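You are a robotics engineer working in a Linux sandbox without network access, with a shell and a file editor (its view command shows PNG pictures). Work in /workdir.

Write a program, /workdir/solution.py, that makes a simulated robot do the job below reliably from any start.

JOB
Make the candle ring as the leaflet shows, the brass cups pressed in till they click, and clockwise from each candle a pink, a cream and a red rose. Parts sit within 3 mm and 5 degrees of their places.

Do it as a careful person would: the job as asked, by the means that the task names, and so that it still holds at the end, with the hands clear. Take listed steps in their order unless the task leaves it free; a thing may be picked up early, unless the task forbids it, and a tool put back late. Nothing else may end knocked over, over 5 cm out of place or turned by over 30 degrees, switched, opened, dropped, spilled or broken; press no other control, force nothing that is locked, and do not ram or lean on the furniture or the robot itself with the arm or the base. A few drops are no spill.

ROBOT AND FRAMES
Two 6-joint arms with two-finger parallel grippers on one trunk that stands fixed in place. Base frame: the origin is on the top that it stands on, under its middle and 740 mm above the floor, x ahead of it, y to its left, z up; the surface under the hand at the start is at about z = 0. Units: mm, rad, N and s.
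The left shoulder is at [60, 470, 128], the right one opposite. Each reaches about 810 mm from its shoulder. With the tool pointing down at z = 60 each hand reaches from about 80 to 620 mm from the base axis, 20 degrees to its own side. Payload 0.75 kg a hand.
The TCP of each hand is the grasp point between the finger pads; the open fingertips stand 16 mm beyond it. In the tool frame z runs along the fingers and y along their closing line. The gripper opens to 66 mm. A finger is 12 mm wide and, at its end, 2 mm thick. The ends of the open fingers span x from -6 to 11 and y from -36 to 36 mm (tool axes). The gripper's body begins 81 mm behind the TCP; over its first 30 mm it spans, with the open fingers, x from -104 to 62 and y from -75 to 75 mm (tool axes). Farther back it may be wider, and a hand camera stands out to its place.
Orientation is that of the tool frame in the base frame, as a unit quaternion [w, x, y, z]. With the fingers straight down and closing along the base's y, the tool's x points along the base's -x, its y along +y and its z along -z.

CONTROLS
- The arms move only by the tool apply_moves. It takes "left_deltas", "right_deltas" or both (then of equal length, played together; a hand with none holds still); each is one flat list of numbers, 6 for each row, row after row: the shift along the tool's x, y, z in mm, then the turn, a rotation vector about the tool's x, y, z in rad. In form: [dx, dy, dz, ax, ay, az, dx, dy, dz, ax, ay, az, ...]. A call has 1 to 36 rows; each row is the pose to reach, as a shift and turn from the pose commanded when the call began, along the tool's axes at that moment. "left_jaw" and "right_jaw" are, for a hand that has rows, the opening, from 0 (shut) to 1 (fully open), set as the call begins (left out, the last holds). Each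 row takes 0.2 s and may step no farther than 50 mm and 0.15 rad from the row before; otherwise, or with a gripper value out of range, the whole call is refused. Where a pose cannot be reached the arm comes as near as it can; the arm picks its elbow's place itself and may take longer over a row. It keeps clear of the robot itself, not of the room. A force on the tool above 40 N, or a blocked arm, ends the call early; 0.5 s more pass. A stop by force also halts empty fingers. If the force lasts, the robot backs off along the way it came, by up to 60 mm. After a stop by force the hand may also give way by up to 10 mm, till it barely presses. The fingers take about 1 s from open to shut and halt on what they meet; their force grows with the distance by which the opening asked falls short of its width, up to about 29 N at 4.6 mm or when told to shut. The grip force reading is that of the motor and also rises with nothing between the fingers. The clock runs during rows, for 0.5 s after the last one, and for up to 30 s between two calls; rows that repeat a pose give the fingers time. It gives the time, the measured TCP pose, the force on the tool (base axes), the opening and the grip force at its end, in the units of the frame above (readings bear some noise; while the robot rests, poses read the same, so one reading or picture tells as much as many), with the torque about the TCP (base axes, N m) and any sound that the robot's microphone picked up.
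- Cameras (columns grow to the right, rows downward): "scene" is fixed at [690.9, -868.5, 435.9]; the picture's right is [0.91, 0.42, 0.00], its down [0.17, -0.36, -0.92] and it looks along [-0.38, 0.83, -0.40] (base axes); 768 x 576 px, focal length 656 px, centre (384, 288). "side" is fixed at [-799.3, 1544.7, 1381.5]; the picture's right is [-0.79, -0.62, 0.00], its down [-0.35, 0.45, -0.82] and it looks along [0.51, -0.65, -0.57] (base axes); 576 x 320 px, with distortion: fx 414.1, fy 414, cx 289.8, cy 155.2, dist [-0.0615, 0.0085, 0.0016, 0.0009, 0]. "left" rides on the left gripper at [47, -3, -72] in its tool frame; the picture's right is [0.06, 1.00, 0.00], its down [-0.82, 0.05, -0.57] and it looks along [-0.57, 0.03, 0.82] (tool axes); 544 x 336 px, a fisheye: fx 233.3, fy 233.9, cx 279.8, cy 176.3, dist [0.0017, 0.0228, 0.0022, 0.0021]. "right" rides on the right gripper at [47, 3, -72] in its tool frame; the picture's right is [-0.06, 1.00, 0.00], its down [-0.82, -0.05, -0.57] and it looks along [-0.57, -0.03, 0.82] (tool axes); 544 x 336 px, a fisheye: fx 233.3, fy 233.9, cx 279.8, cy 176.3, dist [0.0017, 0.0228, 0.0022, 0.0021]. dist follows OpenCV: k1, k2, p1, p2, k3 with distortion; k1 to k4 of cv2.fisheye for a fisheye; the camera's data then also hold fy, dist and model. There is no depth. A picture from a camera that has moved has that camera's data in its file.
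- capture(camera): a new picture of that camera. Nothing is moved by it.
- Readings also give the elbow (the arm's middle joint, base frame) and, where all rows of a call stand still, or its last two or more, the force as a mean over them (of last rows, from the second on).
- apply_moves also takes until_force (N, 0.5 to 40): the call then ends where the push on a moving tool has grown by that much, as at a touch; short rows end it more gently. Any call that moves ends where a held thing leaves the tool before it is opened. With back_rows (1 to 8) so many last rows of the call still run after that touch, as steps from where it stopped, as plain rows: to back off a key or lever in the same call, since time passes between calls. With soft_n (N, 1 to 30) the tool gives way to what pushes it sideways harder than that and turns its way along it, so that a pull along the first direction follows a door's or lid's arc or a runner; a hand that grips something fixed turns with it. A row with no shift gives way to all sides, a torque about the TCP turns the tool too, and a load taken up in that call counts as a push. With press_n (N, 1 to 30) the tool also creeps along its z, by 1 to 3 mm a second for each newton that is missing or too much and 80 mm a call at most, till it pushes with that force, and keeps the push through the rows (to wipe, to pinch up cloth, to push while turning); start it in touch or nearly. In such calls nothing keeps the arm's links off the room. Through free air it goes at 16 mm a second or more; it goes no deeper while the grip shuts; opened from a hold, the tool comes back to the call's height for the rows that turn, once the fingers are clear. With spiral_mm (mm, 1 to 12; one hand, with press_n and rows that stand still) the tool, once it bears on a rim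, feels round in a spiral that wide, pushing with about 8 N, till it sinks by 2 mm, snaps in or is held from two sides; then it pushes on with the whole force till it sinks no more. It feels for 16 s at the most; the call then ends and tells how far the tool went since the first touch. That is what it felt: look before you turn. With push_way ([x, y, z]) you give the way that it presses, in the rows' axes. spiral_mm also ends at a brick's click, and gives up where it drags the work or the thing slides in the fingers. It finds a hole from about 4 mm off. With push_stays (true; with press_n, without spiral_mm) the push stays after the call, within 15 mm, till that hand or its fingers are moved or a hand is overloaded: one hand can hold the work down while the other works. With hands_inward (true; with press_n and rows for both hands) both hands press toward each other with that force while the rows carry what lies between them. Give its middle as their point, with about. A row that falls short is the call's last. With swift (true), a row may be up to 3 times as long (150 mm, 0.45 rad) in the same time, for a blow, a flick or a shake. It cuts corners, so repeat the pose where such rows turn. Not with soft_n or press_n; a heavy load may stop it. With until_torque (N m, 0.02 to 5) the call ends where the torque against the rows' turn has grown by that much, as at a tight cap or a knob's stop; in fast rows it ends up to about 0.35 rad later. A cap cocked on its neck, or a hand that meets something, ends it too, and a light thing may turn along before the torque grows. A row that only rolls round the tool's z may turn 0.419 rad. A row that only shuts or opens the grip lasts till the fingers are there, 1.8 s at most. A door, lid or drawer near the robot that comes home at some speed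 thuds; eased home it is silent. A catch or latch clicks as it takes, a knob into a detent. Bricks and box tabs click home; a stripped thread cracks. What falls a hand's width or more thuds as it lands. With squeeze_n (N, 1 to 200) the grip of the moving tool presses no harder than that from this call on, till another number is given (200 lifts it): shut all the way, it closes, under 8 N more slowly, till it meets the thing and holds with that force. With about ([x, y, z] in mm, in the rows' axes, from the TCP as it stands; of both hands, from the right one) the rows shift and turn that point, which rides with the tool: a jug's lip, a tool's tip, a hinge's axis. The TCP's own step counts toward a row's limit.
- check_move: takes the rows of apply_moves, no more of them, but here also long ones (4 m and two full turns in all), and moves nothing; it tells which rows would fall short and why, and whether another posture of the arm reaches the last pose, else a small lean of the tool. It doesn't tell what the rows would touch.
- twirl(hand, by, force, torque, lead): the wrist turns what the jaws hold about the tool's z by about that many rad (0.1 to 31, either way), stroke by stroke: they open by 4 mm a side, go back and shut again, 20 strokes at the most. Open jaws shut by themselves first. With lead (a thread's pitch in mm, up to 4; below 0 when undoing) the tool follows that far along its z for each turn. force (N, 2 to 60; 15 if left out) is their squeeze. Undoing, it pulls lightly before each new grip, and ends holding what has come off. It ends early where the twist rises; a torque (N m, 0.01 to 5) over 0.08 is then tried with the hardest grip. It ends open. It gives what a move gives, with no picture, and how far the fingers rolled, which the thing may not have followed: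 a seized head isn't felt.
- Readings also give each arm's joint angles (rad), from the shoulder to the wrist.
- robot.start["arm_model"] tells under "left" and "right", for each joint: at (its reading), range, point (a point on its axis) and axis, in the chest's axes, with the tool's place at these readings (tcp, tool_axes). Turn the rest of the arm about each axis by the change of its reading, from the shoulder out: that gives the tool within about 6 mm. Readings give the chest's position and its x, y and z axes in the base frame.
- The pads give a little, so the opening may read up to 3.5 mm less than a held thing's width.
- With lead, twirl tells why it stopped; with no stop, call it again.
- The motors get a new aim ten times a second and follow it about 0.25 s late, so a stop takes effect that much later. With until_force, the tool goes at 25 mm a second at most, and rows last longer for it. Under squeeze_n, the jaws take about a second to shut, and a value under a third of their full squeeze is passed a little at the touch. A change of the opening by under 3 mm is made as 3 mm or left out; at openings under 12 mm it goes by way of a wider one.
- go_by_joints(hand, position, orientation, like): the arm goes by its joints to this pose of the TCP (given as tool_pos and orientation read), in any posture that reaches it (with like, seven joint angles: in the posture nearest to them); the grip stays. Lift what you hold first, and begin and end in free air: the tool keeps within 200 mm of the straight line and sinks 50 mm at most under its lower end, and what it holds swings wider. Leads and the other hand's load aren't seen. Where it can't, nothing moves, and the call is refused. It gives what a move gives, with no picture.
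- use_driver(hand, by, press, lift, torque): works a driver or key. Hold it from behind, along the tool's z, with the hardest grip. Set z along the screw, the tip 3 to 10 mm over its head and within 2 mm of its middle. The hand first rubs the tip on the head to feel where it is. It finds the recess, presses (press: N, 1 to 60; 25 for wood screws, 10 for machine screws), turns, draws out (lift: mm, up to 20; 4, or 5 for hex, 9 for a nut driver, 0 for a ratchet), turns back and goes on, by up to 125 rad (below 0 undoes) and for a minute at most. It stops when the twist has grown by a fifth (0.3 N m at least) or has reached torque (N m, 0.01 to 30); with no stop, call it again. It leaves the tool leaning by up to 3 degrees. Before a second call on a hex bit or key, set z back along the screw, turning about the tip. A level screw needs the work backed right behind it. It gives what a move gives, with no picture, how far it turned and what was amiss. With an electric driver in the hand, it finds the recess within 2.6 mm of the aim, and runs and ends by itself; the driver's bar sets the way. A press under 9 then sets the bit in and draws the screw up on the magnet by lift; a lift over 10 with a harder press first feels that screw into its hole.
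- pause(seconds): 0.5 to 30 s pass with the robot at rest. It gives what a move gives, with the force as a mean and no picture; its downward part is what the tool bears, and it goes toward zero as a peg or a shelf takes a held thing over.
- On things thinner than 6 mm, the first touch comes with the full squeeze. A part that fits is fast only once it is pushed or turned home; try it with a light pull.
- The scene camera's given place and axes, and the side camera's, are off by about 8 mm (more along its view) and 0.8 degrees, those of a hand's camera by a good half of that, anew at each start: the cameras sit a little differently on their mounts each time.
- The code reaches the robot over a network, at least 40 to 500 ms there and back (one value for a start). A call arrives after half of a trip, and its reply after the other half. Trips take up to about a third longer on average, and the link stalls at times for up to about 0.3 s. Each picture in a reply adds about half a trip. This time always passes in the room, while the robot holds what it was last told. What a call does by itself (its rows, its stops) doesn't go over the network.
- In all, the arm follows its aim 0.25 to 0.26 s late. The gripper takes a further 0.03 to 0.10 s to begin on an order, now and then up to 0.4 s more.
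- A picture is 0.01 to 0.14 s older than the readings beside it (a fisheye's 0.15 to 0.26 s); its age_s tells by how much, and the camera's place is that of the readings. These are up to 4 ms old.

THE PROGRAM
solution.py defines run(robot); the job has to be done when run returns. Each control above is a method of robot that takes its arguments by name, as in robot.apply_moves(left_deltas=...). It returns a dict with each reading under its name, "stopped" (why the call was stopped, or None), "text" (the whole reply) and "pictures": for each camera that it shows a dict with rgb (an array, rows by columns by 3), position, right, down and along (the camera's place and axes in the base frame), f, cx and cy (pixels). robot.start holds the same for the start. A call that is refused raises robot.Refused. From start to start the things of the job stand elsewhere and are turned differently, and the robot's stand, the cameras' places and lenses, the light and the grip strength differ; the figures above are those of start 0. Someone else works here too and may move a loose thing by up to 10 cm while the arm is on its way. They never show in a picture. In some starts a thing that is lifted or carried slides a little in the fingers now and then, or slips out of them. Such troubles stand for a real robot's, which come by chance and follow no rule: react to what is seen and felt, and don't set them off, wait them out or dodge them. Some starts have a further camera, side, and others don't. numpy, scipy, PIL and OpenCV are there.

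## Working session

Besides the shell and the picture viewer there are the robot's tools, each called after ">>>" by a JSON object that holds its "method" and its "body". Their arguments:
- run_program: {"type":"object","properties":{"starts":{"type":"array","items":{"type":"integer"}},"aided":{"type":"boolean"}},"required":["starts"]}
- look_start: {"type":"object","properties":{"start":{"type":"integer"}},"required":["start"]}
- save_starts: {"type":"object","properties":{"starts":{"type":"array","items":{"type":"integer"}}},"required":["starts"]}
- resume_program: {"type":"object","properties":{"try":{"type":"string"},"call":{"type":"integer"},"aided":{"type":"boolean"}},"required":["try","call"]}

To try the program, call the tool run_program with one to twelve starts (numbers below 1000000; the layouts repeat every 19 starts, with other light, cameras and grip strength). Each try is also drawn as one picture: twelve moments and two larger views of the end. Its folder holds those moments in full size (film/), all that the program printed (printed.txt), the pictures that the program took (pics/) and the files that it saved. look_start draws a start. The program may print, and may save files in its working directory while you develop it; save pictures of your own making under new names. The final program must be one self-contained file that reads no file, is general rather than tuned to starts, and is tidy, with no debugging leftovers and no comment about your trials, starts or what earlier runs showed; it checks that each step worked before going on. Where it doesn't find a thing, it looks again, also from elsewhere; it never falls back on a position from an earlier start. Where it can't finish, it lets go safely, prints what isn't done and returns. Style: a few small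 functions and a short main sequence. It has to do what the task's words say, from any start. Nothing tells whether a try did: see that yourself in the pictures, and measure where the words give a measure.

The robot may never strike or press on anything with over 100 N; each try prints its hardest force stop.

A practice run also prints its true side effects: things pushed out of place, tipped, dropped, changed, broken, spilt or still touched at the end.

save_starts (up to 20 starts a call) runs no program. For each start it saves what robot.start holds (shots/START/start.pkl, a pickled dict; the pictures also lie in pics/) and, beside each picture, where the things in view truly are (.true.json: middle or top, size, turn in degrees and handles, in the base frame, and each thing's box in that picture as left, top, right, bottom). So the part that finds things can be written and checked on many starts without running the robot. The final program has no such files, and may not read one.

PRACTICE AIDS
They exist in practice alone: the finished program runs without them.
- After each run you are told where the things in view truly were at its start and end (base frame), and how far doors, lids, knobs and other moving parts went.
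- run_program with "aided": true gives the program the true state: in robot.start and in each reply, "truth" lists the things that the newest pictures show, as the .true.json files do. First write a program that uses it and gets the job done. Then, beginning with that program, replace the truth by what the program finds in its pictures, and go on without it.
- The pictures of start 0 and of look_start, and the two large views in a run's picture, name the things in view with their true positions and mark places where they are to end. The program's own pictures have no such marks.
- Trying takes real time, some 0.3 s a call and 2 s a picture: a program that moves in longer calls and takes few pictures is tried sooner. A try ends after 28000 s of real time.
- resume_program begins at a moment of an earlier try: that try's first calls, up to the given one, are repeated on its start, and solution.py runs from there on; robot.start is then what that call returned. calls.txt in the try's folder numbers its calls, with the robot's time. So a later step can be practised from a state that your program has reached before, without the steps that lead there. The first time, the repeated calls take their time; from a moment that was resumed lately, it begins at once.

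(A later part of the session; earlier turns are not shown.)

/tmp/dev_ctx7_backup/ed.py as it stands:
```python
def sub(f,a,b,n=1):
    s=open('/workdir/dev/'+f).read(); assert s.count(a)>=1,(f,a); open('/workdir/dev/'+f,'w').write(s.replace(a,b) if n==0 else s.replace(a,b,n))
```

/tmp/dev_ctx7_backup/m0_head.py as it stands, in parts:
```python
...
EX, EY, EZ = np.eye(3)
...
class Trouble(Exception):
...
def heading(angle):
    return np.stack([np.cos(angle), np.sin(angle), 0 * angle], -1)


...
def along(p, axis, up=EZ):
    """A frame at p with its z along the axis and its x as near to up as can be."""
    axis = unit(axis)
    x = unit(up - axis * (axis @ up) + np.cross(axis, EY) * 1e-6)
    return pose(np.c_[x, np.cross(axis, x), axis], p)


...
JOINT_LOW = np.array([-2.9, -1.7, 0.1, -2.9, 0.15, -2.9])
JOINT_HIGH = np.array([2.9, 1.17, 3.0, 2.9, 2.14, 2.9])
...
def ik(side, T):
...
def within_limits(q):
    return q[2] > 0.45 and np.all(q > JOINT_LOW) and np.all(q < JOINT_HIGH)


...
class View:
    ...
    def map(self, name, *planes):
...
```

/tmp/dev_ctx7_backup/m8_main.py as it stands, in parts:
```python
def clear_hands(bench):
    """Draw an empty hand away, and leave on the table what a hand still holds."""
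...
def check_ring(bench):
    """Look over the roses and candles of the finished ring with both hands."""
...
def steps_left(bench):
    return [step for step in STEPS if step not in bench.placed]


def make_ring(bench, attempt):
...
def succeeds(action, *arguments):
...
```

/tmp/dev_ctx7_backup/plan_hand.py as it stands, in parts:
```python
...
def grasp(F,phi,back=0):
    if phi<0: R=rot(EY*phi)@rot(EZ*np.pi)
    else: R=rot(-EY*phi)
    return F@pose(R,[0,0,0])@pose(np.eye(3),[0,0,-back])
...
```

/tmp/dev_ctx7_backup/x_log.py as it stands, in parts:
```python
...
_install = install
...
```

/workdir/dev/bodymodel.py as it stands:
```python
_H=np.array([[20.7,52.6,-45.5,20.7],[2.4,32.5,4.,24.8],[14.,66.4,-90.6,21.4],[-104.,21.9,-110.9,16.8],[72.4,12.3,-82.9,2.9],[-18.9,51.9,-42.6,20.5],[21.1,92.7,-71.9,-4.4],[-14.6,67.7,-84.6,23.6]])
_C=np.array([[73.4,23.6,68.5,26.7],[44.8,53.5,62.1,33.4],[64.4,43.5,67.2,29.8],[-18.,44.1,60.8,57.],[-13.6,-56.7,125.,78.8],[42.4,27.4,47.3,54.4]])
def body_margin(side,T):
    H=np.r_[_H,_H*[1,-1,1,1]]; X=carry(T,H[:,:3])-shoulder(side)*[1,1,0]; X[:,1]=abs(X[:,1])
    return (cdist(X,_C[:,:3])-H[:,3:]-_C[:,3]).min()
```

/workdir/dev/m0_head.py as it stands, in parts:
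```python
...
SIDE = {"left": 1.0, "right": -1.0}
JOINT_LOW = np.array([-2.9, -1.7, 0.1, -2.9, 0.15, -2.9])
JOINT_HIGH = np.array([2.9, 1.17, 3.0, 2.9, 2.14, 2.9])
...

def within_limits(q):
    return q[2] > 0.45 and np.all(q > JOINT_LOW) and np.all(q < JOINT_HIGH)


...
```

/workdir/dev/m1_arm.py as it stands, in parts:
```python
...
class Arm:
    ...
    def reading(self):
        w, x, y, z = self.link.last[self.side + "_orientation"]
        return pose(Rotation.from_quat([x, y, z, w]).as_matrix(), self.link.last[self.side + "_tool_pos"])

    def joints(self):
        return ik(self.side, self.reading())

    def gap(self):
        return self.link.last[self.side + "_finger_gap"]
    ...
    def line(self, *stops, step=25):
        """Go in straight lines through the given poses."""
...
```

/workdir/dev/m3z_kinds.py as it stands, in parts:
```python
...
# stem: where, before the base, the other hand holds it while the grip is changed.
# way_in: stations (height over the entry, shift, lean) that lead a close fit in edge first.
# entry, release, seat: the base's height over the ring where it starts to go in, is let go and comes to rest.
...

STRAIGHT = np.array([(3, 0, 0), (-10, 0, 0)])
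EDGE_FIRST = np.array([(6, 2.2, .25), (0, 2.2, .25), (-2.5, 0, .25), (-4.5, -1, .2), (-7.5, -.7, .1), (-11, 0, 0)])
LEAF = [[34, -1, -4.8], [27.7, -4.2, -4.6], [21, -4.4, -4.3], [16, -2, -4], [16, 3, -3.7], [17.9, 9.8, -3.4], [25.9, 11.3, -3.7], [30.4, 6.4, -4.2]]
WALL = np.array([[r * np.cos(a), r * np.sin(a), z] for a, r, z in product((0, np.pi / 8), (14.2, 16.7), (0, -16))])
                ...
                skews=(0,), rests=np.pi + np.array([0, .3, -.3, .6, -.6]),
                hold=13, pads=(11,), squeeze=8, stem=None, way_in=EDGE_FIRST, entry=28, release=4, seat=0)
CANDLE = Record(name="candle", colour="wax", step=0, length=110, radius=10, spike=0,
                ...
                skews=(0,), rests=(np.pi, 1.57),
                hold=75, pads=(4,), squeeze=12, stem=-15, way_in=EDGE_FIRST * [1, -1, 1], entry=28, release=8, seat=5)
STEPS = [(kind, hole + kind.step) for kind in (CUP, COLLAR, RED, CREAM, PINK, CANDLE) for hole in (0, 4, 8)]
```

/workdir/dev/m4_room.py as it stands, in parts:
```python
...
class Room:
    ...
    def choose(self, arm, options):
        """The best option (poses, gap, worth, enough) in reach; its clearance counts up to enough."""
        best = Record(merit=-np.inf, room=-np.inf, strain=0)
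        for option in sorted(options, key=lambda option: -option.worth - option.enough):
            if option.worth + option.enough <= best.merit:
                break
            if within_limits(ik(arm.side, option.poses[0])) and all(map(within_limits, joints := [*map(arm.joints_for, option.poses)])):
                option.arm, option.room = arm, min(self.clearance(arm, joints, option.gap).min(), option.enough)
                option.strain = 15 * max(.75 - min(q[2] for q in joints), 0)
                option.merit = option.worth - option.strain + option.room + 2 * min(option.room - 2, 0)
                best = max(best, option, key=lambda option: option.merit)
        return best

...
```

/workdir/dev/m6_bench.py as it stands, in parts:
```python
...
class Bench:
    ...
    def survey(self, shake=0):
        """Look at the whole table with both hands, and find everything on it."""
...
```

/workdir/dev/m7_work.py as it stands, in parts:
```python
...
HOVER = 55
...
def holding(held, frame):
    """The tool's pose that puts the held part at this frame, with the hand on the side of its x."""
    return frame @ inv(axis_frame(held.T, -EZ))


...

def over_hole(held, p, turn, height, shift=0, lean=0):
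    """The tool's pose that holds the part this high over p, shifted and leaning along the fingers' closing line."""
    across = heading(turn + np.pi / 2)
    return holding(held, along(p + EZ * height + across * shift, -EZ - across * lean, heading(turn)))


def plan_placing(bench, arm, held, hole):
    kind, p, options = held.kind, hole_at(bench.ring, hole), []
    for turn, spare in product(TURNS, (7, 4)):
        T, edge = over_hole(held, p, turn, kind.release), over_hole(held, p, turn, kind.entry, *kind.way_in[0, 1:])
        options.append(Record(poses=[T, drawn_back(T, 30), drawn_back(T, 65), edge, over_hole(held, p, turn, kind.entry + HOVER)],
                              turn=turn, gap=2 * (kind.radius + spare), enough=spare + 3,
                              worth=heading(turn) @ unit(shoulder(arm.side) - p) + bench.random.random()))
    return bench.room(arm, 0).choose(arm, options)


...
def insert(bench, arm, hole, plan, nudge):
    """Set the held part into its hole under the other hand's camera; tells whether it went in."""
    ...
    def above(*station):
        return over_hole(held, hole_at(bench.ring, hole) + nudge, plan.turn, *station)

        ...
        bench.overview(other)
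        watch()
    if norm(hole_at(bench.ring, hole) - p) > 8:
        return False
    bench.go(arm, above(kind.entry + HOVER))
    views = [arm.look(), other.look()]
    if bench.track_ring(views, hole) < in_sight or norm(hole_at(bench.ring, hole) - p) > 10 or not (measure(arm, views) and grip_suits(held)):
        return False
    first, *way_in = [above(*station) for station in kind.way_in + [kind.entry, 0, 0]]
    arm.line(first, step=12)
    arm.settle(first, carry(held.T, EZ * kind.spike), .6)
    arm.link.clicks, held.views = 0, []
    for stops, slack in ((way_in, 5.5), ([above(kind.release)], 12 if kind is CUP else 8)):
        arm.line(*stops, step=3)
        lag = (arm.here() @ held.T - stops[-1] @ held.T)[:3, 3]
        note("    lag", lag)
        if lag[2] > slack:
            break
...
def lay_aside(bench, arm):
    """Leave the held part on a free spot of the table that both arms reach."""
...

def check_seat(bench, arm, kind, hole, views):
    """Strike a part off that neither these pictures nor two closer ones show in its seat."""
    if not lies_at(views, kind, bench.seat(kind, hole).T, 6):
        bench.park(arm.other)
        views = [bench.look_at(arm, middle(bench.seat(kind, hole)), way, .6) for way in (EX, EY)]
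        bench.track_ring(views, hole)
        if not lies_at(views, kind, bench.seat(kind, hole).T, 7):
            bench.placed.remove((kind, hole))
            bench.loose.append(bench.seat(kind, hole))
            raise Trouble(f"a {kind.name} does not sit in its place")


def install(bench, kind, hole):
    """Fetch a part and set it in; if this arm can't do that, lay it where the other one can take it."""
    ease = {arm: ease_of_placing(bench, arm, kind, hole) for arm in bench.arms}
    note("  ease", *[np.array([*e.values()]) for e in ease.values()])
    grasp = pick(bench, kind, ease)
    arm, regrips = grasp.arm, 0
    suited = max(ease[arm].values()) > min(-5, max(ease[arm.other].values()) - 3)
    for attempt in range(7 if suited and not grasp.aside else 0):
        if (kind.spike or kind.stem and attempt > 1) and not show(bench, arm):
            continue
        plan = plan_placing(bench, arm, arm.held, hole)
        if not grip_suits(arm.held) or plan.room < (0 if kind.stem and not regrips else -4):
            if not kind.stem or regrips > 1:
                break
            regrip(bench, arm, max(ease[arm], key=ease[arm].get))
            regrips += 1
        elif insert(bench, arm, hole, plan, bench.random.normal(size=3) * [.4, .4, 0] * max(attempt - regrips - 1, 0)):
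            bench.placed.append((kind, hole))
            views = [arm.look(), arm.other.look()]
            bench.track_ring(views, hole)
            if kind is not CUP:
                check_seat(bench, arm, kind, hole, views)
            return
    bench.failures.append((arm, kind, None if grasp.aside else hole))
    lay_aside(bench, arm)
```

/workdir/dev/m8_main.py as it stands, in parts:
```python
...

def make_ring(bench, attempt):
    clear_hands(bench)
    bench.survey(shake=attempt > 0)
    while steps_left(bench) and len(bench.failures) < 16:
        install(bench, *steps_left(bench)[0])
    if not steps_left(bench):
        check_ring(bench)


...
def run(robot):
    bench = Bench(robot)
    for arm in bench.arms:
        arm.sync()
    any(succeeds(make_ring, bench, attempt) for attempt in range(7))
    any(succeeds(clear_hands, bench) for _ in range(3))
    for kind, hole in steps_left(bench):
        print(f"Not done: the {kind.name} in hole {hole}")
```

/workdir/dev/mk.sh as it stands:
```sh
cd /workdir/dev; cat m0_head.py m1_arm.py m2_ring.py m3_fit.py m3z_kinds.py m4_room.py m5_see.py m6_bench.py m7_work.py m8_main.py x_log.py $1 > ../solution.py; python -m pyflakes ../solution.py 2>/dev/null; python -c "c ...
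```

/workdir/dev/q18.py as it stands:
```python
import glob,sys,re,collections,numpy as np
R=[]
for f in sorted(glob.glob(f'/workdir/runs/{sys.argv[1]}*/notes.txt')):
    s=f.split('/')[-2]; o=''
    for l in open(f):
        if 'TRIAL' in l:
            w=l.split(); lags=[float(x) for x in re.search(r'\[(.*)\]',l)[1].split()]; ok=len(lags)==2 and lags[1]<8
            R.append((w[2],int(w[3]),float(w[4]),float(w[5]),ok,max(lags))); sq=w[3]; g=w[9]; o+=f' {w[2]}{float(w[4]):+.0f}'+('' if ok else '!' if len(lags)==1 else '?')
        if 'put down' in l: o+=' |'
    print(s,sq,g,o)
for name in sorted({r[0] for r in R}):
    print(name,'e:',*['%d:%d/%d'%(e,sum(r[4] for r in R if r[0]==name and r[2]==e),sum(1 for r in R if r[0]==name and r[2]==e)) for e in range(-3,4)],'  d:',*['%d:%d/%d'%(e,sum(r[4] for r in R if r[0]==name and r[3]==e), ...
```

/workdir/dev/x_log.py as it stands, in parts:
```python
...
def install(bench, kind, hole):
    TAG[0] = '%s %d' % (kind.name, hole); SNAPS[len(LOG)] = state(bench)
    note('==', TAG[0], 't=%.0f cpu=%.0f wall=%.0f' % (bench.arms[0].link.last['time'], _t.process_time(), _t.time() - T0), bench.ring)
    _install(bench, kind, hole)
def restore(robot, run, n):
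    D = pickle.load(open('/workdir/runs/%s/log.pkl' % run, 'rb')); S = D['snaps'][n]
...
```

```bash
cd /workdir/dev && cat x_exp.py; cat t5.py; python q18.py 024
```

```text
WAYS = dict(A=EDGE_FIRST,
            B=np.array([(11, 3, .45), (2.5, 3, .45), (1, 0, .45), (0, -1, .4), (-2.5, -1, .27), (-6, -.7, .13), (-11, 0, 0)]),
            C=np.array([(13, 3, .6), (4, 3, .6), (2, 1.3, .6), (1, -.5, .5), (-.5, -1.2, .38), (-3, -1.2, .25), (-6.5, -.7, .12), (-11, 0, 0)]),
            D=np.array([(9, 4, .35), (2, 4, .35), (1.5, -1.5, .35), (-1, -2, .3), (-3.5, -1.5, .2), (-7, -.7, .1), (-11, 0, 0)]))
def trial(bench, arm, hole, name, de, dd):
    held, kind, other, p = arm.held, arm.held.kind, arm.other, hole_at(bench.ring, hole)
    plan = PLAN[0]
    nudge = de * heading(plan.turn) + dd * heading(plan.turn + np.pi / 2)
    above = lambda *station: over_hole(held, hole_at(bench.ring, hole) + nudge, plan.turn, *station)
    bench.go(arm, above(kind.entry + HOVER))
    views = [arm.look(), other.look()]
    if not bench.track_ring(views, hole) or not (measure(arm, views) and grip_suits(held)): return False
    first, *way_in = [above(*station) for station in WAYS[name] + [kind.entry, 0, 0]]
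    arm.line(first, step=12); arm.settle(first, carry(held.T, EZ * kind.spike), .6)
    arm.line(*way_in, step=3); lags = [(arm.here() @ held.T - way_in[-1] @ held.T)[2, 3]]
    if lags[0] < 5.5:
        arm.line(above(kind.release), step=3); lags.append((arm.here() @ held.T - above(kind.release) @ held.T)[2, 3])
    note('TRIAL', name, kind.squeeze, de, dd, '%.2f %.2f' % (slant_of(held), held.T[1, 2]), 'gap', arm.gap(), np.array(lags))
    arm.line(above(kind.entry + 6), above(kind.entry + HOVER), step=8)
    return True
PLAN = [None]
def _run(robot):
    bench = Bench(robot); rng = np.random.default_rng(int(robot.start['pictures']['left']['rgb'].sum()))
    for arm in bench.arms: arm.sync()
    hole = int(rng.choice([4, 8, 8, 0])); COLLAR.squeeze = int(rng.choice([8, 16, 25])); COLLAR.way_in = WAYS['C']; n = 0
    for attempt in range(5):
        try:
            clear_hands(bench); bench.survey(shake=attempt > 0)
            while not bench.placed: install(bench, CUP, hole)
            while n < 32:
                TAG[0] = 'collar %d' % hole
                ease = {arm: ease_of_placing(bench, arm, COLLAR, hole) for arm in bench.arms}
                grasp = pick(bench, COLLAR, ease); arm = grasp.arm; PLAN[0] = plan = plan_placing(bench, arm, arm.held, hole)
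                if not grasp.aside and plan.room > 0:
                    bench.track_ring([bench.look_at(arm.other, hole_at(bench.ring, hole) + EZ * 55, plan.poses[0][:3, 1], .85, other_at=plan.poses)], hole)
                    while n < 32 and trial(bench, arm, hole, 'ABCD'[n % 4], float(rng.choice([-3, -2, -1, 0, 1, 2, 3])), float(rng.choice([-1, 0, 1]))): n += 1
                else: bench.failures.append((arm, COLLAR, hole))
                lay_aside(bench, arm)
            break
        except Trouble as t: print('Trouble', t)
    clear_hands(bench)
from t import *
exec(open('bodymodel.py').read())
def fb(s):
    b=fake_bench(s); b.failures=[]; b.misses=[]
    for a in b.arms: a.trust=1
    return b
if __name__=='__main__':
  b=fb(9); b.loose=[]; b.furniture=b.furniture[2:]; arm=b.arms[0]; ease={s:-10*abs(s-.6) for s in SLANTS}
  for az in (-.12,-1.3):
    c=shoulder('left')*[1,1,0]+142*heading(np.array(az))
    t=time.time()
    for a in np.arange(12)*np.pi/6:
        way=heading(a+az)*np.cos(.28)-EZ*np.sin(.28); part=Record(kind=RED,T=along(c+EZ*22+way*21,way),score=1); b.loose=[part]
        p=plan_grasp(b,arm,part,ease); T=p.poses[0]; L=inv(T)@part.T
        print('%.2f %3.0f room %.1f/%s aside %d slant %.2f skew %.2f tilt %.2f yz %.2f body %.1f merit %.1f'%(az,np.degrees(a),p.room,p.enough,p.aside,np.arctan2(L[0,2],L[2,2]),L[1,2],np.arccos(-T[2,2]),T[2,1],body_margin('left',T),p.merit))
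    part=Record(kind=COLLAR,T=along(c,-EZ),score=1); b.loose=[part]; p=plan_grasp(b,arm,part,ease); T=p.poses[0]
    print('collar room %.1f aside %d body %.1f'%(p.room,p.aside,body_margin('left',T)),(time.time()-t)/13)
024_start10 16 32.8  A-1? B+0! | C-1 D+0 A+3 B-2 C+0 D-1 A+1! B-1 C-1 D+3 A+0 B-3 C-2 D-3! | A+3! B-3! C-2! D+2 A-3! B-2! | C-1 D-1 A+3 B+0 C+3 D+1 A-3? B-1! C+2!
024_start11 16 32.5  A+2 B+2 C+3 D-2! A+3 B+1 C+0 D+0 A-2? | B+1 C+0 D+0 A+3! | B+0 C+1 D-1 A-1? B+0 C+2 D+2 A-1 B+1! C+0! D-1! | A+0 B+3? C-3! D+0 A+2 B+0 C-1 D-1 |
024_start14 8 33.2  A+3 B-3! C-1 D+2 A-2! B-3? | C+0 D-3? A+3 B-3! C+3? D-2! A-2! B+1 C+1 D-3! A+0 B+1 C+1! D-3! A+3? B-1 C+0 D-1 A+0 B-2! C+3 D-1 A+3? | B-3? | C-2 D+1 |
024_start16 16 32.7  A+0 B+2 C+0 D-3? | A-3! B-3! | C-1 D+1 A+2 B+1 C+0 D+0 A+2 B-1? | C-2! D-3! A+0! B+2! C+3 D+2 A+0 B-3! | C+3 D+0! A+3! B+0! C-3! | D+3 A+1 B-2! C+2 D+0 |
024_start17 25 33.2  A+2 B-3! C+0 D-3! A+1! B-1! C+1 D+1 A-2! B-2! C+0 D+0 A-3! B-1! C+3! D-3! A+0! B+0 C-2! D+3! A-3! B+1 C-3! D+2 A-2! | B+2 C-1? D+1 A+0 B+3 |
024_start3 8 33.8  A+3 B-2? C-3! | D-2? | A+1 B+1 C+1 D+1 A+1 B+3 C+3 D-3? | A-1? | B+3 C+0! D-1 | A+1! B-2! | C-1 D+0 A+1 B+3 C-2? | D-1! A+0! |
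024_start5 25 32.5  A+0! B+0! C+3 D-2! A+0! | B-2! C-1! D+2 A-2? | B+2 C+2 D-3! A+0 B+1 C-2! D+1 A+1 B+1 C+2 D+1 A-3! B+2 C+0 D-2! A+3 B-2! C+0 D+1! A-1 B+0 C+0 D+1! |
024_start9 16 32.8  A+2 B-1 C-1 D+2 A-3! B+3 C-2 D+0 A-2! B+0 C+1 D+0 A-3! B+0 C+1? D+1 A+0 B-1! C+1 D-3! | A-1! B+0! C-1! D-3! A-2! | B+3 C-2 D-1 A-1? | B-1 C-1 D-1! |
A e: -3:0/8 -2:0/8 -1:2/7 0:9/14 1:5/8 2:6/6 3:7/12   d: -2:0/0 -1:15/25 0:7/21 1:7/17 2:0/0  sq: 8:8/15 16:15/32 25:6/16
B e: -3:1/9 -2:1/9 -1:4/9 0:8/12 1:9/10 2:5/6 3:6/7   d: -2:0/0 -1:9/17 0:13/24 1:12/21 2:0/0  sq: 8:7/14 16:18/32 25:9/16
C e: -3:0/4 -2:4/9 -1:9/12 0:12/14 1:6/8 2:4/5 3:7/9   d: -2:0/0 -1:14/19 0:14/20 1:14/22 2:0/0  sq: 8:9/14 16:24/32 25:9/15
D e: -3:0/12 -2:0/5 -1:8/11 0:10/11 1:9/11 2:7/7 3:2/3   d: -2:0/0 -1:13/18 0:15/25 1:8/17 2:0/0  sq: 8:7/14 16:22/31 25:7/15
```

```bash
cd /workdir/dev && for s in 3 9 11 16 17 18; do echo "=== $s"; python pr.py 021_start$s | cut -c1-420; done
```

```text
=== 3

126 survey: 18 loose
126 cup 0: C1 pick r(237,-208,12) r9 s0.8 g26 M0.4/1 Hl7 Hr26 M0.5/2 M0.5/1J0.5/0 L3 L7 P8 P13 P18 ♪ P23 P28
197 cup 4: pick r(482,-189,13) r9 s0.8 g26 M0.5/2 T4 Hl7 Hr26 M0.5/2 M0.6/1J0.5/0 L3 L5 P8 P13 P18 ♪ P23 P28
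269 cup 8: pick r(217,-383,13) r9 s0.8 g26 M0.7/1 M0.5/1J0.5/0 L3 L6 P8 P13 ♪ P18 P23
326 collar 0: C1 pick r(100,-230,8) r9 s0.7 g34 M0.7/2 L-0 L0 O1 O1
366 collar 4: C1 pick r(371,-506,7) r9 s0.7 g33 T2 M0.4/1 L0 L1 O2? O6?
410 collar 8: pick r(225,-509,8) r9 s0.7 g34 M0.5/2 L9 M0.5/2 L1 L1 O2 O1
468 red rose 3: pick l(105,103,21) r9 s0.8 g35 M0.6/3 Hr4 Hl42 M0.7/7 M0.8/2J0.7/1 L-3 L-1 O2 O4
545 red rose 7: C28 pick l(429,306,22) r9 s0.7 g36 M0.6/5 T-0 Hr4 Hl43 M0.7/7 M0.6/3J0.6/0 L-1 L-1 O3 O4
642 red rose 11: C28 pick l(8,173,22) r9 s0.8 g36 M0.6/3 T9 Hr4 Hl42 M0.7/3 M0.7/2J0.6/1 L-0 L-1 O1 O2
738 cream rose 2: C97 pick l(297,415,20) r9 s0.0
  !! Trouble: a cream rose is not where it was
969 survey: 10 loose
969 cream rose 2: C12 pick l(317,507,19) r9 s0.7 g35 DOWN(140,45)
1007 cream rose 2: C108 pick l(140,45,24) r9 s0.5 g35 DOWN(140,46)
1143 cream rose 2: C128 pick l(140,46,24) r9 s0.5 g35 DOWN(140,45)
1301 cream rose 2: C133 pick l(140,45,23) r9 s0.5 g35 DOWN(140,45)
1463 cream rose 2: C127 pick l(140,45,23) r9 s0.5 g35 DOWN(141,45)
1620 cream rose 2: C127 pick l(141,45,24) r9 s0.5 g35 DOWN(141,45)
1777 cream rose 2: C131 pick l(141,45,23) r9 s0.5 g35 DOWN(140,44)
1937 cream rose 2: C134 pick l(140,44,23) r9 s0.5 g35 DOWN(140,46)
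2101 cream rose 2: C131 pick l(140,46,23) r9 s0.5 g35 DOWN(139,45)
2261 cream rose 2: C130 pick l(139,45,23) r9 s0.5 g35 DOWN(141,45)
2421 cream rose 2: C123 pick l(141,45,23) r9 s0.5 g35 DOWN(140,45)
2574 cream rose 2: C131 pick l(140,45,23) r9 s0.5 g35 DOWN(140,45)
2735 cream rose 2: C129 pick l(140,45,23) r9 s0.5 g35 DOWN(140,44)
2894 cream rose 2: C131 pick l(140,44,22) r9 s0.5 g35 DOWN(141,45)
3055 cream rose 2: C130 pick l(141,45,23) r9 s0.5 g35 DOWN(141,45)
3214 cream rose 2: C134 pick l(141,45,23) r9 s0.5 g35 DOWN(141,44)
3381 end t=2151 9 [315.62 -47.98  -0.03]
=== 9

126 survey: 18 loose
126 cup 0: C1 pick r(122,-184,14) r9 s0.8 g26 M0.6/1 Hl7 Hr26 M0.6/1 M0.6/0J0.6/0 L1 L2 P8 ♪ P13 P18
200 cup 4: pick r(352,-436,13) r8 s0.8 g26 M0.6/1 T4 Hl7 Hr26 M0.6/1 M0.5/1J0.6/0 L3 L5 P8 P13 ♪ P18 P23
267 cup 8: pick r(542,-159,13) r9 s0.8 g26 M0.6/1 T0 Hl8 Hr26 M0.6/2 M0.5/2J0.5/0 L1 L5 P8 ♪ P13 P18
333 collar 0: C3 pick r(236,-198,8) r9 s0.7 g33 M0.7/2 L-1 L1 O2 O1
377 collar 4: C1 pick r(226,-379,9) r9 s0.7 g34 M0.7/2 L-1 L0 O1? O1?
426 collar 8: pick r(118,-37,8) r9 s0.7 g34 M0.7/2 L11 M0.7/2 L12 M0.6/1 L10 M0.5/1 L2 L-2 O5 O1?
511 red rose 3: pick l(340,265,65) r9 s0.8 g36 M0.7/5 M0.6/1J0.6/0 L-0 L-2 O3 O3
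559 red rose 7: pick l(500,271,20) r9 s0.6 g36 M0.6/2 T-1 Hr4 Hl42 M0.5/1 M0.7/2J0.6/1 L0 L0 O3 O3
629 red rose 11: pick l(283,457,22) r4 s0.7 g35 M0.6/6 T-1 Hr4 Hl41 M0.5/4 M0.5/1J0.5/1 L-0 L-1 O3 O4
707 cream rose 2: C52 pick l(489,366,21) r9 s0.5 g35 DOWN(151,-18)
785 cream rose 2: C64 pick r(151,-18,23) r9 s0.7 g36 M0.7/2 M0.8/2J0.7/1 L0 L-2 O5 O3
908 cream rose 6: C51 pick l(205,435,19) r1 s0.6 C153
  !! Trouble: a cream rose is not where it was
1252 survey: 8 loose
1252 cream rose 6: C11 pick l(205,435,22) r4 s0.6 C183
  !! Trouble: a cream rose is not where it was
1583 survey: 8 loose
1583 cream rose 6: C23 pick l(205,435,20) r2 s0.6 C153
  !! Trouble: a cream rose is not where it was
1895 survey: 8 loose
1895 cream rose 6: C14 pick l(205,435,22) r4 s0.6 C168
  !! Trouble: a cream rose is not where it was
2217 survey: 8 loose
2217 cream rose 6: C18 pick l(205,435,20) r2 s0.5 C67 STOP(the force on the tool passed its limit at 47 N (the readings)
  !! Trouble: the left arm stopped: stopped in row 5 (left hand): the force on the tool passed its limit at 47 N (the readings are from after the stop); th
2452 survey: 8 loose
2452 cream rose 6: C202 pick l(401,133,26) r-1 s0.4 g36 M0.5/8 T-2 Hr4 Hl41 M0.5/1 M0.5/2J0.6/3 L1 L-0 O2 O3
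2723 cream rose 10: C200 pick l(200,434,23) r-2 s0.5 C208 ~ STOP(the force on the tool passed its limit at 40 N (the readings)
  !! Trouble: the left arm stopped: stopped in row 3 (left hand): the force on the tool passed its limit at 40 N (the readings are from after the stop); th
3277 survey: 7 loose
3277 cream rose 10: C255 pick l(200,434,21) r-4 s0.6 C214
  !! Trouble: a cream rose is not where it was
3758 end t=3429 11 [358.64  -2.6   -0.01]
=== 11

126 survey: 18 loose
126 cup 0: C7 pick r(273,-545,14) r9 s0.8 g26 M0.6/1 Hl7 Hr26 M0.5/1 M0.5/5J0.1/0 M0.5/5 M0.5/0J0.5/0 L1 L5 P8 P13 ♪ P18 P23
217 cup 4: pick l(145,-85,13) r8 s0.0
  !! Trouble: a cup is not where it was
355 survey: 17 loose
355 cup 4: C5 pick r(592,-277,12) r9 s0.8 g26 M0.5/2 T7 Hl6 Hr26 M0.5/1 M0.5/0J0.5/0 L2 L3 P8 P13 P18 ♪ P23 P28
427 cup 8: C7 pick l(186,-26,12) r9 s0.8 g26 M0.6/1 Hr7 Hl26 M0.6/2 M0.5/0J0.5/0 L2 L5 P8 ♪ P13 P18
506 collar 0: pick r(421,-532,8) r9 s0.7 g33 M0.3/2 L-1 L0 O1 O1
549 collar 4: C1 pick r(169,-166,8) r9 s0.7 g34 M0.3/2 L10 M0.4/2 L10 M0.6/1 L-1 L0 O4 O2
615 collar 8: pick r(147,-328,8) r9 s0.7 g33 M0.7/1 L9 M0.4/3 ~ L3 L13 M0.4/4 DOWN(166,0)
680 collar 8: pick l(166,0,10) r9 s0.6 g34 M0.3/1 L-1 L-1 O2? O1
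723 red rose 3: C5 pick l(381,379,22) r9 s0.8 g36 M0.6/5 Hr4 Hl42 M0.6/4 Hr4 Hl42 M0.6/2
  !! Trouble: there is no place for a red rose
  !! Trouble: there is no place for a red rose
  !! Trouble: there is no place for a red rose
  !! Trouble: there is no place for a red rose
  !! Trouble: there is no place for a red rose
  !! Trouble: there is no place for a red rose
  !! Trouble: there is no place for a red rose
  !! Trouble: there is no place for a red rose
  !! Trouble: there is no place for a red rose
800 end t=1405 6 [355.56 -47.36   0.02]
=== 16

126 survey: 18 loose
126 cup 0: pick r(219,-217,13) r8 s0.8 g26 M0.5/1 Hl7 Hr26 M0.5/1 M0.5/0J0.5/0 L2 L6 P8 P13 P18 ♪ P23 P28
195 cup 4: pick r(564,-221,12) r9 s0.8 g26 M0.5/1 T3 Hl7 Hr26 M0.5/1 M0.5/0J0.5/0 L2 L4 P8 P13 ♪ P18 P23
261 cup 8: pick r(442,-263,14) r5 s0.8 g26 M0.1/4 M0.1/6 M0.2/4 Hl7 Hr26 M0.5/1 M0.5/1J0.5/0 L3 L5 P8 P13 ♪ P18 P23
341 collar 0: C36 pick r(222,-315,8) r9 s0.7 g33 M0.6/1 L11 M0.6/4 L-1 L0 O1? O1
432 collar 4: C1 pick r(89,-106,8) r9 s0.7 g33 M0.3/1 L1 L-0 O1 O1?
480 collar 8: pick r(85,-327,9) r9 s0.3 C1 g33 M0.3/13 M0.2/10 M0.3/9 M0.3/9 M0.3/16 M0.3/14 M0.3/11
  !! Trouble: there is no place for a collar
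  !! Trouble: there is no place for a collar
  !! Trouble: there is no place for a collar
  !! Trouble: there is no place for a collar
  !! Trouble: there is no place for a collar
  !! Trouble: there is no place for a collar
  !! Trouble: there is no place for a collar
  !! Trouble: there is no place for a collar
  !! Trouble: there is no place for a collar
  !! Trouble: there is no place for a collar
576 end t=920 5 [308.61 -54.15  -0.01]
=== 17

126 survey: 18 loose
126 cup 0: pick r(153,-207,14) r9 s0.8 g26 M0.5/0 Hl7 Hr26 M0.5/2 M0.5/1J0.4/1 L2 L6 P8 P13 P18 ♪ P23 P28
189 cup 4: pick r(452,-374,13) r8 s0.8 g26 M0.6/1 T2 Hl7 Hr26 M0.5/2 M0.6/1J0.5/0 L2 L2 P8 P13 ♪ P18 P23
259 cup 8: pick r(521,-172,13) r9 s0.8 g26 M0.5/2 T-1 Hl7 Hr26 M0.5/2 M0.6/0J0.5/0 L2 L4 P8 P13 ♪ P18 P23
328 collar 0: C74 pick r(-3,-217,9) r9 s0.6 g34 M0.7/1 L-0 L-1 O1 O0
441 collar 4: C74 pick r(219,-371,8) r9 s0.6 g34 M0.2/2 L8 M0.6/2 L4 L15 t take that pose from this pos M0.5/3 T2 DOWN(139,-173)
580 collar 4: C73 pick l(139,-173,10) r9 s0.7 g34 M0.5/2 L1 L-1 O2? O2
692 collar 8: C73
  !! Trouble: no collar is in sight and reach
891 survey: 13 loose
891 collar 8: C71
  !! Trouble: no collar is in sight and reach
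1084 survey: 13 loose
1084 collar 8: C76
  !! Trouble: no collar is in sight and reach
1282 survey: 13 loose
1282 collar 8: C65
  !! Trouble: no collar is in sight and reach
1469 survey: 13 loose
1469 collar 8: C68
  !! Trouble: no collar is in sight and reach
1659 survey: 13 loose
1659 collar 8: C62
  !! Trouble: no collar is in sight and reach
1843 survey: 13 loose
1843 collar 8: C64
  !! Trouble: no collar is in sight and reach
1907 end t=2098 5 [303.78 -51.61  -0.01]
=== 18

126 survey: 18 loose
126 cup 0: pick r(399,-362,13) r8 s0.0 g0
  !! Trouble: the fingers missed a cup
261 survey: 18 loose
261 cup 0: pick r(376,-271,22) r9 s0.2
  !! Trouble: a cup is not where it was
392 survey: 17 loose
392 cup 0: pick r(472,-324,12) r9 s0.8 g26 M0.6/3 T1 Hl7 Hr26 M0.5/1 M0.5/0J0.5/0 L2 L5 P8 P13 ♪ P18 P23
455 cup 4: pick l(568,-18,13) r1 s0.6 ~ g25 M0.6/4 T1 Hr7 Hl26 M0.6/2 M0.5/0J0.5/0 L3 L7 P8 P13 P18 ♪ P23 P28
533 cup 8:
  !! Trouble: no cup is in sight and reach
659 survey: 16 loose
659 cup 8: pick r(381,-285,12) r9 s0.8 g26 M0.6/1 T4 Hl7 Hr26 M0.6/1 M0.5/1J0.5/0 L3 L7 P8 P13 ♪ P18 P23
722 collar 0: pick l(250,-203,8) r9 s0.4 g34 T-6 M0.3/4 L9 M0.5/1 L1 L1 O2? O0
780 collar 4: pick r(175,-318,8) r9 s0.7 g34 M0.7/2 L-0 L0 O1? O1
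827 collar 8: pick l(268,-79,8) r8 s0.7 g34 T-35
  !! Trouble: no free way for the left arm T-1 DOWN(115,75)
975 survey: 13 loose
975 collar 8: C4 pick l(115,74,8) r9 s0.7 g34 M0.4/2 L0 L1 O1? O2
1028 red rose 3: pick l(478,439,22) r9 s0.7 g35 M0.6/1 T11 Hr4 Hl42 M0.6/1 M0.5/1J0.5/0 L-2 L-1 O2 O4
1095 red rose 7: pick l(488,190,21) r9 s0.7 g35 M0.6/4 T7 Hr4 Hl41 M0.5/5 M0.6/2J0.5/0 L-2 L-0 O3 O4
1165 red rose 11: pick l(374,240,23) r-4 s0.4 ~ g36 M0.7/3 T12 Hr4 Hl42 M0.5/2 M0.5/2J0.5/1 L-0 L-1 O3 O4
1237 cream rose 2: pick l(110,245,19) r9 s0.7 g35 M0.5/1 Hr4 Hl42 M0.5/2 M0.6/2J0.6/2 L-0 L-0 O1 O4
1304 cream rose 6: pick l(269,579,20) r9 s0.6 g36 M0.5/1 Hr4 Hl42 M0.5/1 M0.7/3J0.5/3 ~ L1 L-0 O2 O4
1377 cream rose 10: pick l(386,528,19) r9 s0.5 g36 M0.5/1 Hr4 Hl42 M0.5/2 M0.6/3J0.5/3 L0 L1 O2 O4
1444 pink rose 1: C140 pick r(188,-35,22) r9 s0.3
  !! Trouble: a pink rose is not where it was
1726 survey: 6 loose
1726 pink rose 1: C212 pick l(291,445,48) r9 s0.7 g36 M0.6/2 Hr4 Hl41 M0.5/1 M0.6/2J0.5/1 L2 L2 O1 O2
2012 pink rose 5: C41 pick r(188,-35,22) r9 s0.3 g35 M0.5/2 Hl4 Hr42 M0.5/4 M0.8/2J0.6/1 L1 L0 O2 O2
2128 pink rose 9: C187 pick l(47,327,20) r-2 s0.6 C12 ~ g35 M0.6/1 Hr3 Hl41 M0.5/3 M0.7/2J0.5/2 L-1 L0 O1 O3
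2401 candle 0: pick r(502,-102,61) r9 s0.2
  !! Trouble: a candle is not where it was
2536 survey: 3 loose
2536 candle 0: pick r(500,-170,61) r9 s0.2
  !! Trouble: a candle is not where it was
2545 end t=3458 15 [358.4   96.32  -0.01]
```

```bash
cd /workdir/runs && grep -l "left the tool\|has left the fingers" */notes.txt */printed.txt 2>/dev/null | head -40; grep -h "left the tool\|has left the fingers" */notes.txt 2>/dev/null | cut -c1-220 | head -40; grep "left the tool\|has left the fingers" 01[6-9]*/printed.txt | cut -c1-220 | head
```

```text
020_start6/printed.txt
```

```bash
cd /workdir/runs && ls; for r in 02[014]_*; do echo $r $(grep -c "== " $r/notes.txt 2>/dev/null) $(grep -ci "thud" $r/notes.txt 2>/dev/null); done; ls 021_start2
```

```text
002_start0
003_start0
003_start13
003_start9
004_start0
005_start0
005_start5
006_start0
007_start0
008_start0
009_start0
010_start0
011_start0
012_start0
013_start0
014_start1
014_start10
014_start12
014_start15
014_start16
014_start17
014_start18
014_start2
014_start3
014_start4
014_start5
014_start9
015_start0
015_start11
015_start13
015_start14
015_start6
015_start7
015_start8
016_start0
017_start0
018_start0
018_start1
019_start0
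019_start1
020_start6
020_start7
021_start10
021_start11
021_start16
021_start17
021_start18
021_start2
021_start3
021_start4
021_start5
021_start9
022_start0
022_start1
022_start2
022_start3
023_start0
023_start1
023_start2
023_start3
024_start10
024_start11
024_start14
024_start16
024_start17
024_start3
024_start5
024_start9
020_start6
020_start7
021_start10
021_start11
021_start16
021_start17
021_start18
021_start2
021_start3
021_start4
021_start5
021_start9
024_start10 1 0
024_start11 1 0
024_start14 1 0
024_start16 1 0
024_start17 1 0
024_start3 1 0
024_start5 1 0
024_start9 1 0
calls.txt
film
film.png
log.pkl
pics
printed.txt
solution.py
```

```bash
cd /workdir/runs && grep -n "left the tool\|has left the fingers\|Trouble" 020_start6/printed.txt | cut -c1-260; python ../dev/pr.py 020_start6 | cut -c1-260; grep -il "thud" */printed.txt
```

```text
110:445 STOP collar 8 stopped in row 28 (right hand): the held thing left the tool; the commanded pose is now the measured one
112:Trouble: the right arm stopped: stopped in row 28 (right hand): the held thing left the tool; the commanded pose is now the measured one

126 survey: 18 loose
126 cup 0: pick r(339,-451,14) r9 s0.8 g26 M0.7/2 Hl7 Hr26 M0.6/1 M0.6/0J0.6/0 L2 L6 P8 P13 ♪ P18 P23
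194 cup 4: pick r(428,-467,13) r8 s0.8 g26 M0.7/1 T6 Hl7 Hr26 M0.6/1 M0.6/0J0.5/0 L2 L3 P8 P13 ♪ P18 P23
264 cup 8: pick r(640,-106,12) r9 s0.6 g26 M0.3/3 Hl6 Hr26 M0.6/1 M0.6/1J0.6/0 L2 L6 P8 P13 P18 ♪ P23 P28
333 collar 0: C1 pick r(215,-244,9) r9 s0.7 g33 M0.6/1 L-1 L-2 O1? O0
376 collar 4: pick r(522,-296,8) r9 s0.5 g33 M0.3/1 L0 L-0 O1? O1?
413 collar 8: pick r(216,-429,9) r9 s0.7 g33 M0.6/7 STOP(the held thing left the tool; the commanded pose is now the ) heard: thud
  !! Trouble: the right arm stopped: stopped in row 28 (right hand): the held thing left the tool; the commanded pose is now the measured one DOWN(115,-26)
577 survey: 13 loose
577 collar 8: C2 pick l(140,9,8) r9 s0.7 g34 M0.4/1 L11 M0.6/1 L11 M0.6/1 L-2 L-1 O2? O1
654 red rose 3: pick r(259,189,66) r9 s0.8 g36 M0.6/2 M0.6/3J0.6/2 L-1 L-1 O2 O3
702 red rose 7: pick l(102,66,22) r9 s0.8 g35 M0.6/3 Hr4 Hl42 M0.5/2 M0.7/2J0.6/0 L-3 L-2 O4 O4
775 red rose 11: pick l(464,313,22) r9 s0.7 g36 M0.5/1 Hr4 Hl42 M0.5/1 M0.6/2J0.6/1 L-2 L-2 O2 O4
839 cream rose 2: pick r(194,-75,24) r9 s0.8 g36 M0.5/1 M0.7/1J0.6/1 L-1 L-1 O1 O3
892 cream rose 6: pick l(115,282,19) r9 s0.8 g36 M0.6/1 Hr4 Hl42 M0.6/1 M0.7/3J0.6/4 L-2 L-1 O3 O1
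962 cream rose 10: pick l(477,439,21) r9 s0.6 g36 M0.5/2 Hr4 Hl42 M0.6/2 M0.7/2J0.6/1 L-2 L0 O1 O4
1029 pink rose 1: pick r(187,166,24) r9 s0.7 g37 M0.6/1 T2 Hl4 Hr42 M0.7/3 M0.8/2J0.7/0 L-2 L-3 O2 O2
1100 pink rose 5: pick l(401,438,22) r9 s0.8 g36 M0.8/2 Hr4 Hl42 M0.6/2 M0.5/3J0.5/1 L-2 L2 O2 O4
1164 pink rose 9: pick l(497,196,23) r9 s0.8 g35 M0.7/2 Hr4 Hl42 M0.7/1 M0.8/2J0.7/1 L-2 L0 O2 O4
1234 candle 0: pick r(381,-192,61) r9 s0.7 g20 M0.8/1 L-2 L-2 O1 O2
1280 candle 4: pick r(396,-258,61) r9 s0.6 g20 M0.7/1 L0 L-1 O1 O2
1315 candle 8: pick r(412,-323,61) r9 s0.7 g20 M0.7/1 L0 L-2 O3 O1 O3 O2 O6 O3 O4 O4 O5 O3 O2 O3 O1 O1 O1
1375 end t=2627 18 [373.29   1.87   0.09]
009_start0/printed.txt
020_start6/printed.txt
```

```bash
cd /workdir/dev && mkdir -p old/c8 && cp m*.py x_log.py old/c8/ && cat > /tmp/e1.py <<'EOF'
import sys; sys.path.insert(0,'/workdir/dev')
from ed import sub
sub('m1_arm.py','''        return ik(self.side, self.reading())

    def gap''','''        """The joint angles, taken from the finer reading of the pose unless the wrist has tipped over."""
        read = np.delete(self.link.last[self.side + "_joint angles"], 2)
        return ik(self.side, self.reading()) if read[4] > .08 else read

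    def gap''')
sub('m0_head.py','-2.9, 0.15, -2.9])','-2.9, 0.22, -2.9])')
sub('m0_head.py','''def within_limits(q):
    return q[2] > 0.45 and np.all(q > JOINT_LOW) and np.all(q < JOINT_HIGH)
''','''def within_limits(*joints):
    """Whether the arm can take all these postures, and go straight from one to another without a flip of the wrist."""
    q = np.array(joints)
    return q[:, 2].min() > .45 and np.all(q > JOINT_LOW) and np.all(q < JOINT_HIGH) and np.ptp(q[:, 3]) < 1.2
''')
sub('m4_room.py','all(map(within_limits, joints := [*map(arm.joints_for, option.poses)]))','within_limits(*(joints := [*map(arm.joints_for, option.poses)]))')
sub('m3z_kinds.py','''STRAIGHT = np.array([(3, 0, 0), (-10, 0, 0)])
EDGE_FIRST = np.array([(6, 2.2, .25), (0, 2.2, .25), (-2.5, 0, .25), (-4.5, -1, .2), (-7.5, -.7, .1), (-11, 0, 0)])
''','''STRAIGHT = [(3, 0, 0, 0), (-10, 0, 0, 0)]
OVER_CUP = [(9, 1.2, 4, .35), (2, 1.2, 4, .35), (1.5, 1.2, -1.5, .35), (-1, 1.2, -2, .3), (-3.5, 1.2, -1.5, .2), (-7, 1.2, -.7, .1), (-11, .6, 0, 0)]
INTO_CUP = [(6, .5, -2.2, .25), (0, .5, -2.2, .25), (-2.5, .5, 0, .25), (-4.5, .5, 1, .2), (-7.5, .5, .7, .1), (-11, 0, 0, 0)]
''')
sub('m3z_kinds.py','squeeze=8, stem=None, way_in=EDGE_FIRST','squeeze=16, stem=None, way_in=OVER_CUP')
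sub('m3z_kinds.py','way_in=EDGE_FIRST * [1, -1, 1]','way_in=INTO_CUP')
sub('m3z_kinds.py','# way_in: stations (height over the entry, shift, lean)','# skews: how far the closing line may be turned from square. rests: pitches at which it may be laid down.\n# way_in: stations (height over the entry, ahead, shift, lean)')
sub('m7_work.py','''def over_hole(held, p, turn, height, shift=0, lean=0):
    """The tool's pose that holds the part this high over p, shifted and leaning along the fingers' closing line."""
    across = heading(turn + np.pi / 2)
    return holding(held, along(p + EZ * height + across * shift, -EZ - across * lean, heading(turn)))
''','''def over_hole(held, p, turn, height, ahead=0, shift=0, lean=0):
    """The tool's pose that holds the part this high over p, ahead toward the hand, shifted and leaning along the closing line."""
    across = heading(turn + np.pi / 2)
    return holding(held, along(p + EZ * height + heading(turn) * ahead + across * shift, -EZ - across * lean, heading(turn)))
''')
sub('m7_work.py','*kind.way_in[0, 1:])','*kind.way_in[0][1:])')
sub('m7_work.py','''    first, *way_in = [above(*station) for station in kind.way_in + [kind.entry, 0, 0]]
''','''    first, *way_in = [above(kind.entry + height, *aside) for height, *aside in kind.way_in]
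    if not within_limits(*map(arm.joints_for, [first, above(kind.release), above(kind.entry + HOVER)])):
        return False
''')
sub('m7_work.py','''                check_seat(bench, arm, kind, hole, views)
            return
    bench.failures.append((arm, kind, None if grasp.aside else hole))
    lay_aside(bench, arm)
''','''                check_seat(bench, arm, kind, hole, views)
            return True
    bench.failures.append((arm, kind, None if grasp.aside else hole))
    lay_aside(bench, arm)
    return False
''')
sub('m7_work.py','''"""Fetch a part and set it in; if this arm can't do that, lay it where the other one can take it."""''','''"""Fetch a part and set it in, or else lay it where either arm can take it anew; tells whether it is in."""''')
sub('m8_main.py','''def make_ring(bench, attempt):
    clear_hands(bench)
    bench.survey(shake=attempt > 0)
    while steps_left(bench) and len(bench.failures) < 16:
        install(bench, *steps_left(bench)[0])
    if not steps_left(bench):
        check_ring(bench)
''','''def make_ring(bench, again):
    clear_hands(bench)
    bench.survey(shake=again)
    for kind, hole in steps_left(bench):
        if not any(install(bench, kind, hole) for _ in range(3)):
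            raise Trouble(f"a {kind.name} could not be set in")
    check_ring(bench)
''')
sub('m8_main.py','''    any(succeeds(make_ring, bench, attempt) for attempt in range(7))
''','''    setbacks = []
    while setbacks.count(len(bench.placed)) < 6 and not succeeds(make_ring, bench, bool(setbacks)):
        setbacks.append(len(bench.placed))
''')
sub('x_log.py','    _install(bench, kind, hole)\n','    return _install(bench, kind, hole)\n')
EOF
python /tmp/e1.py && sh mk.sh && cat t.py | head -40
```

```text
from ld import *
import time
KINDS={k.name:k for k in (CUP,COLLAR,CANDLE,RED,CREAM,PINK)}
def fake_bench(s):
    S=pickle.load(open(f'seen/{s}.pkl','rb')); b=Bench.__new__(Bench); b.random=np.random.default_rng(1)
    arms=[]
    for side in SIDE:
        a=Arm.__new__(Arm); a.side=side; a.error=S['err'][side]; a.held=None; a.mount=pose(np.eye(3),[47,0,-72])
        a.q=a.joints_for(tool([290,400*SIDE[side],270])); a.joints=(lambda a=a:a.q); a.gap=lambda:66; arms.append(a)
    arms[0].other,arms[1].other=arms[::-1]; b.arms=arms; b.ring=S['ring']; b.placed=[]; F=S['F']; leaflet=F['leaflet']
    b.furniture=[solid(F['rack'],0,25,0,RACK[:2]), solid(F['block'], 0, BLOCK[2], 0, BLOCK[:2]), solid(spot(leaflet[0, 3] + 395, 0), 0, 900, 0, (200, 2000)),
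                          solid(leaflet @ motion([-21, 0, 0, 0, .52, 0]) @ spot(50, 0), 0, 330, 0, (53, 215))]
    b.loose=[]
    for n,T,sc in S['parts']:
        if sum(p.kind.name==n for p in b.loose)<3: b.loose.append(Record(kind=KINDS[n],T=T,score=sc))
    return b
if __name__=='__main__':
  for s in map(int,sys.argv[1:]):
    b=fake_bench(s); t=time.time(); out=''
    for kind,hole in STEPS:
        plans=[plan_grasp(b,p) for p in b.loose if p.kind is kind]
        plan=max(plans,key=lambda p:p.merit)
        if plan.room<-50: out+=f' [{kind.name} NONE {[middle(p).round() for p in b.loose if p.kind is kind]}]'; b.loose.remove([p for p in b.loose if p.kind is kind][0]); continue
        a=plan.arm; part=plan.part; L=inv(plan.poses[0])@part.T; phi=np.arctan2(L[0,2],L[2,2]); b.loose.remove(part)
        tilt=np.arccos(-plan.poses[0][2,2])
        if abs(phi)>.9: L=inv(grip_pose(kind.hold,.6,kind.pads[0]))
        a.held=Record(kind=kind,T=L); pl=plan_placing(b,a,hole); a.held=None; b.placed.append((kind,hole))
        if plan.room<5 or pl.room<5 or (a.side=='left')!=('rose' in kind.name) or tilt>.75:
            out+=f' [{kind.name} {a.side[0]} {middle(part).round().astype(int)} phi {phi:.2f} tilt {tilt:.2f} pad {plan.pad} room {plan.room:.1f}/{plan.enough}; hole {hole} {pl.room:.1f}]'
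    print(s,round(time.time()-t),out,flush=True)
```

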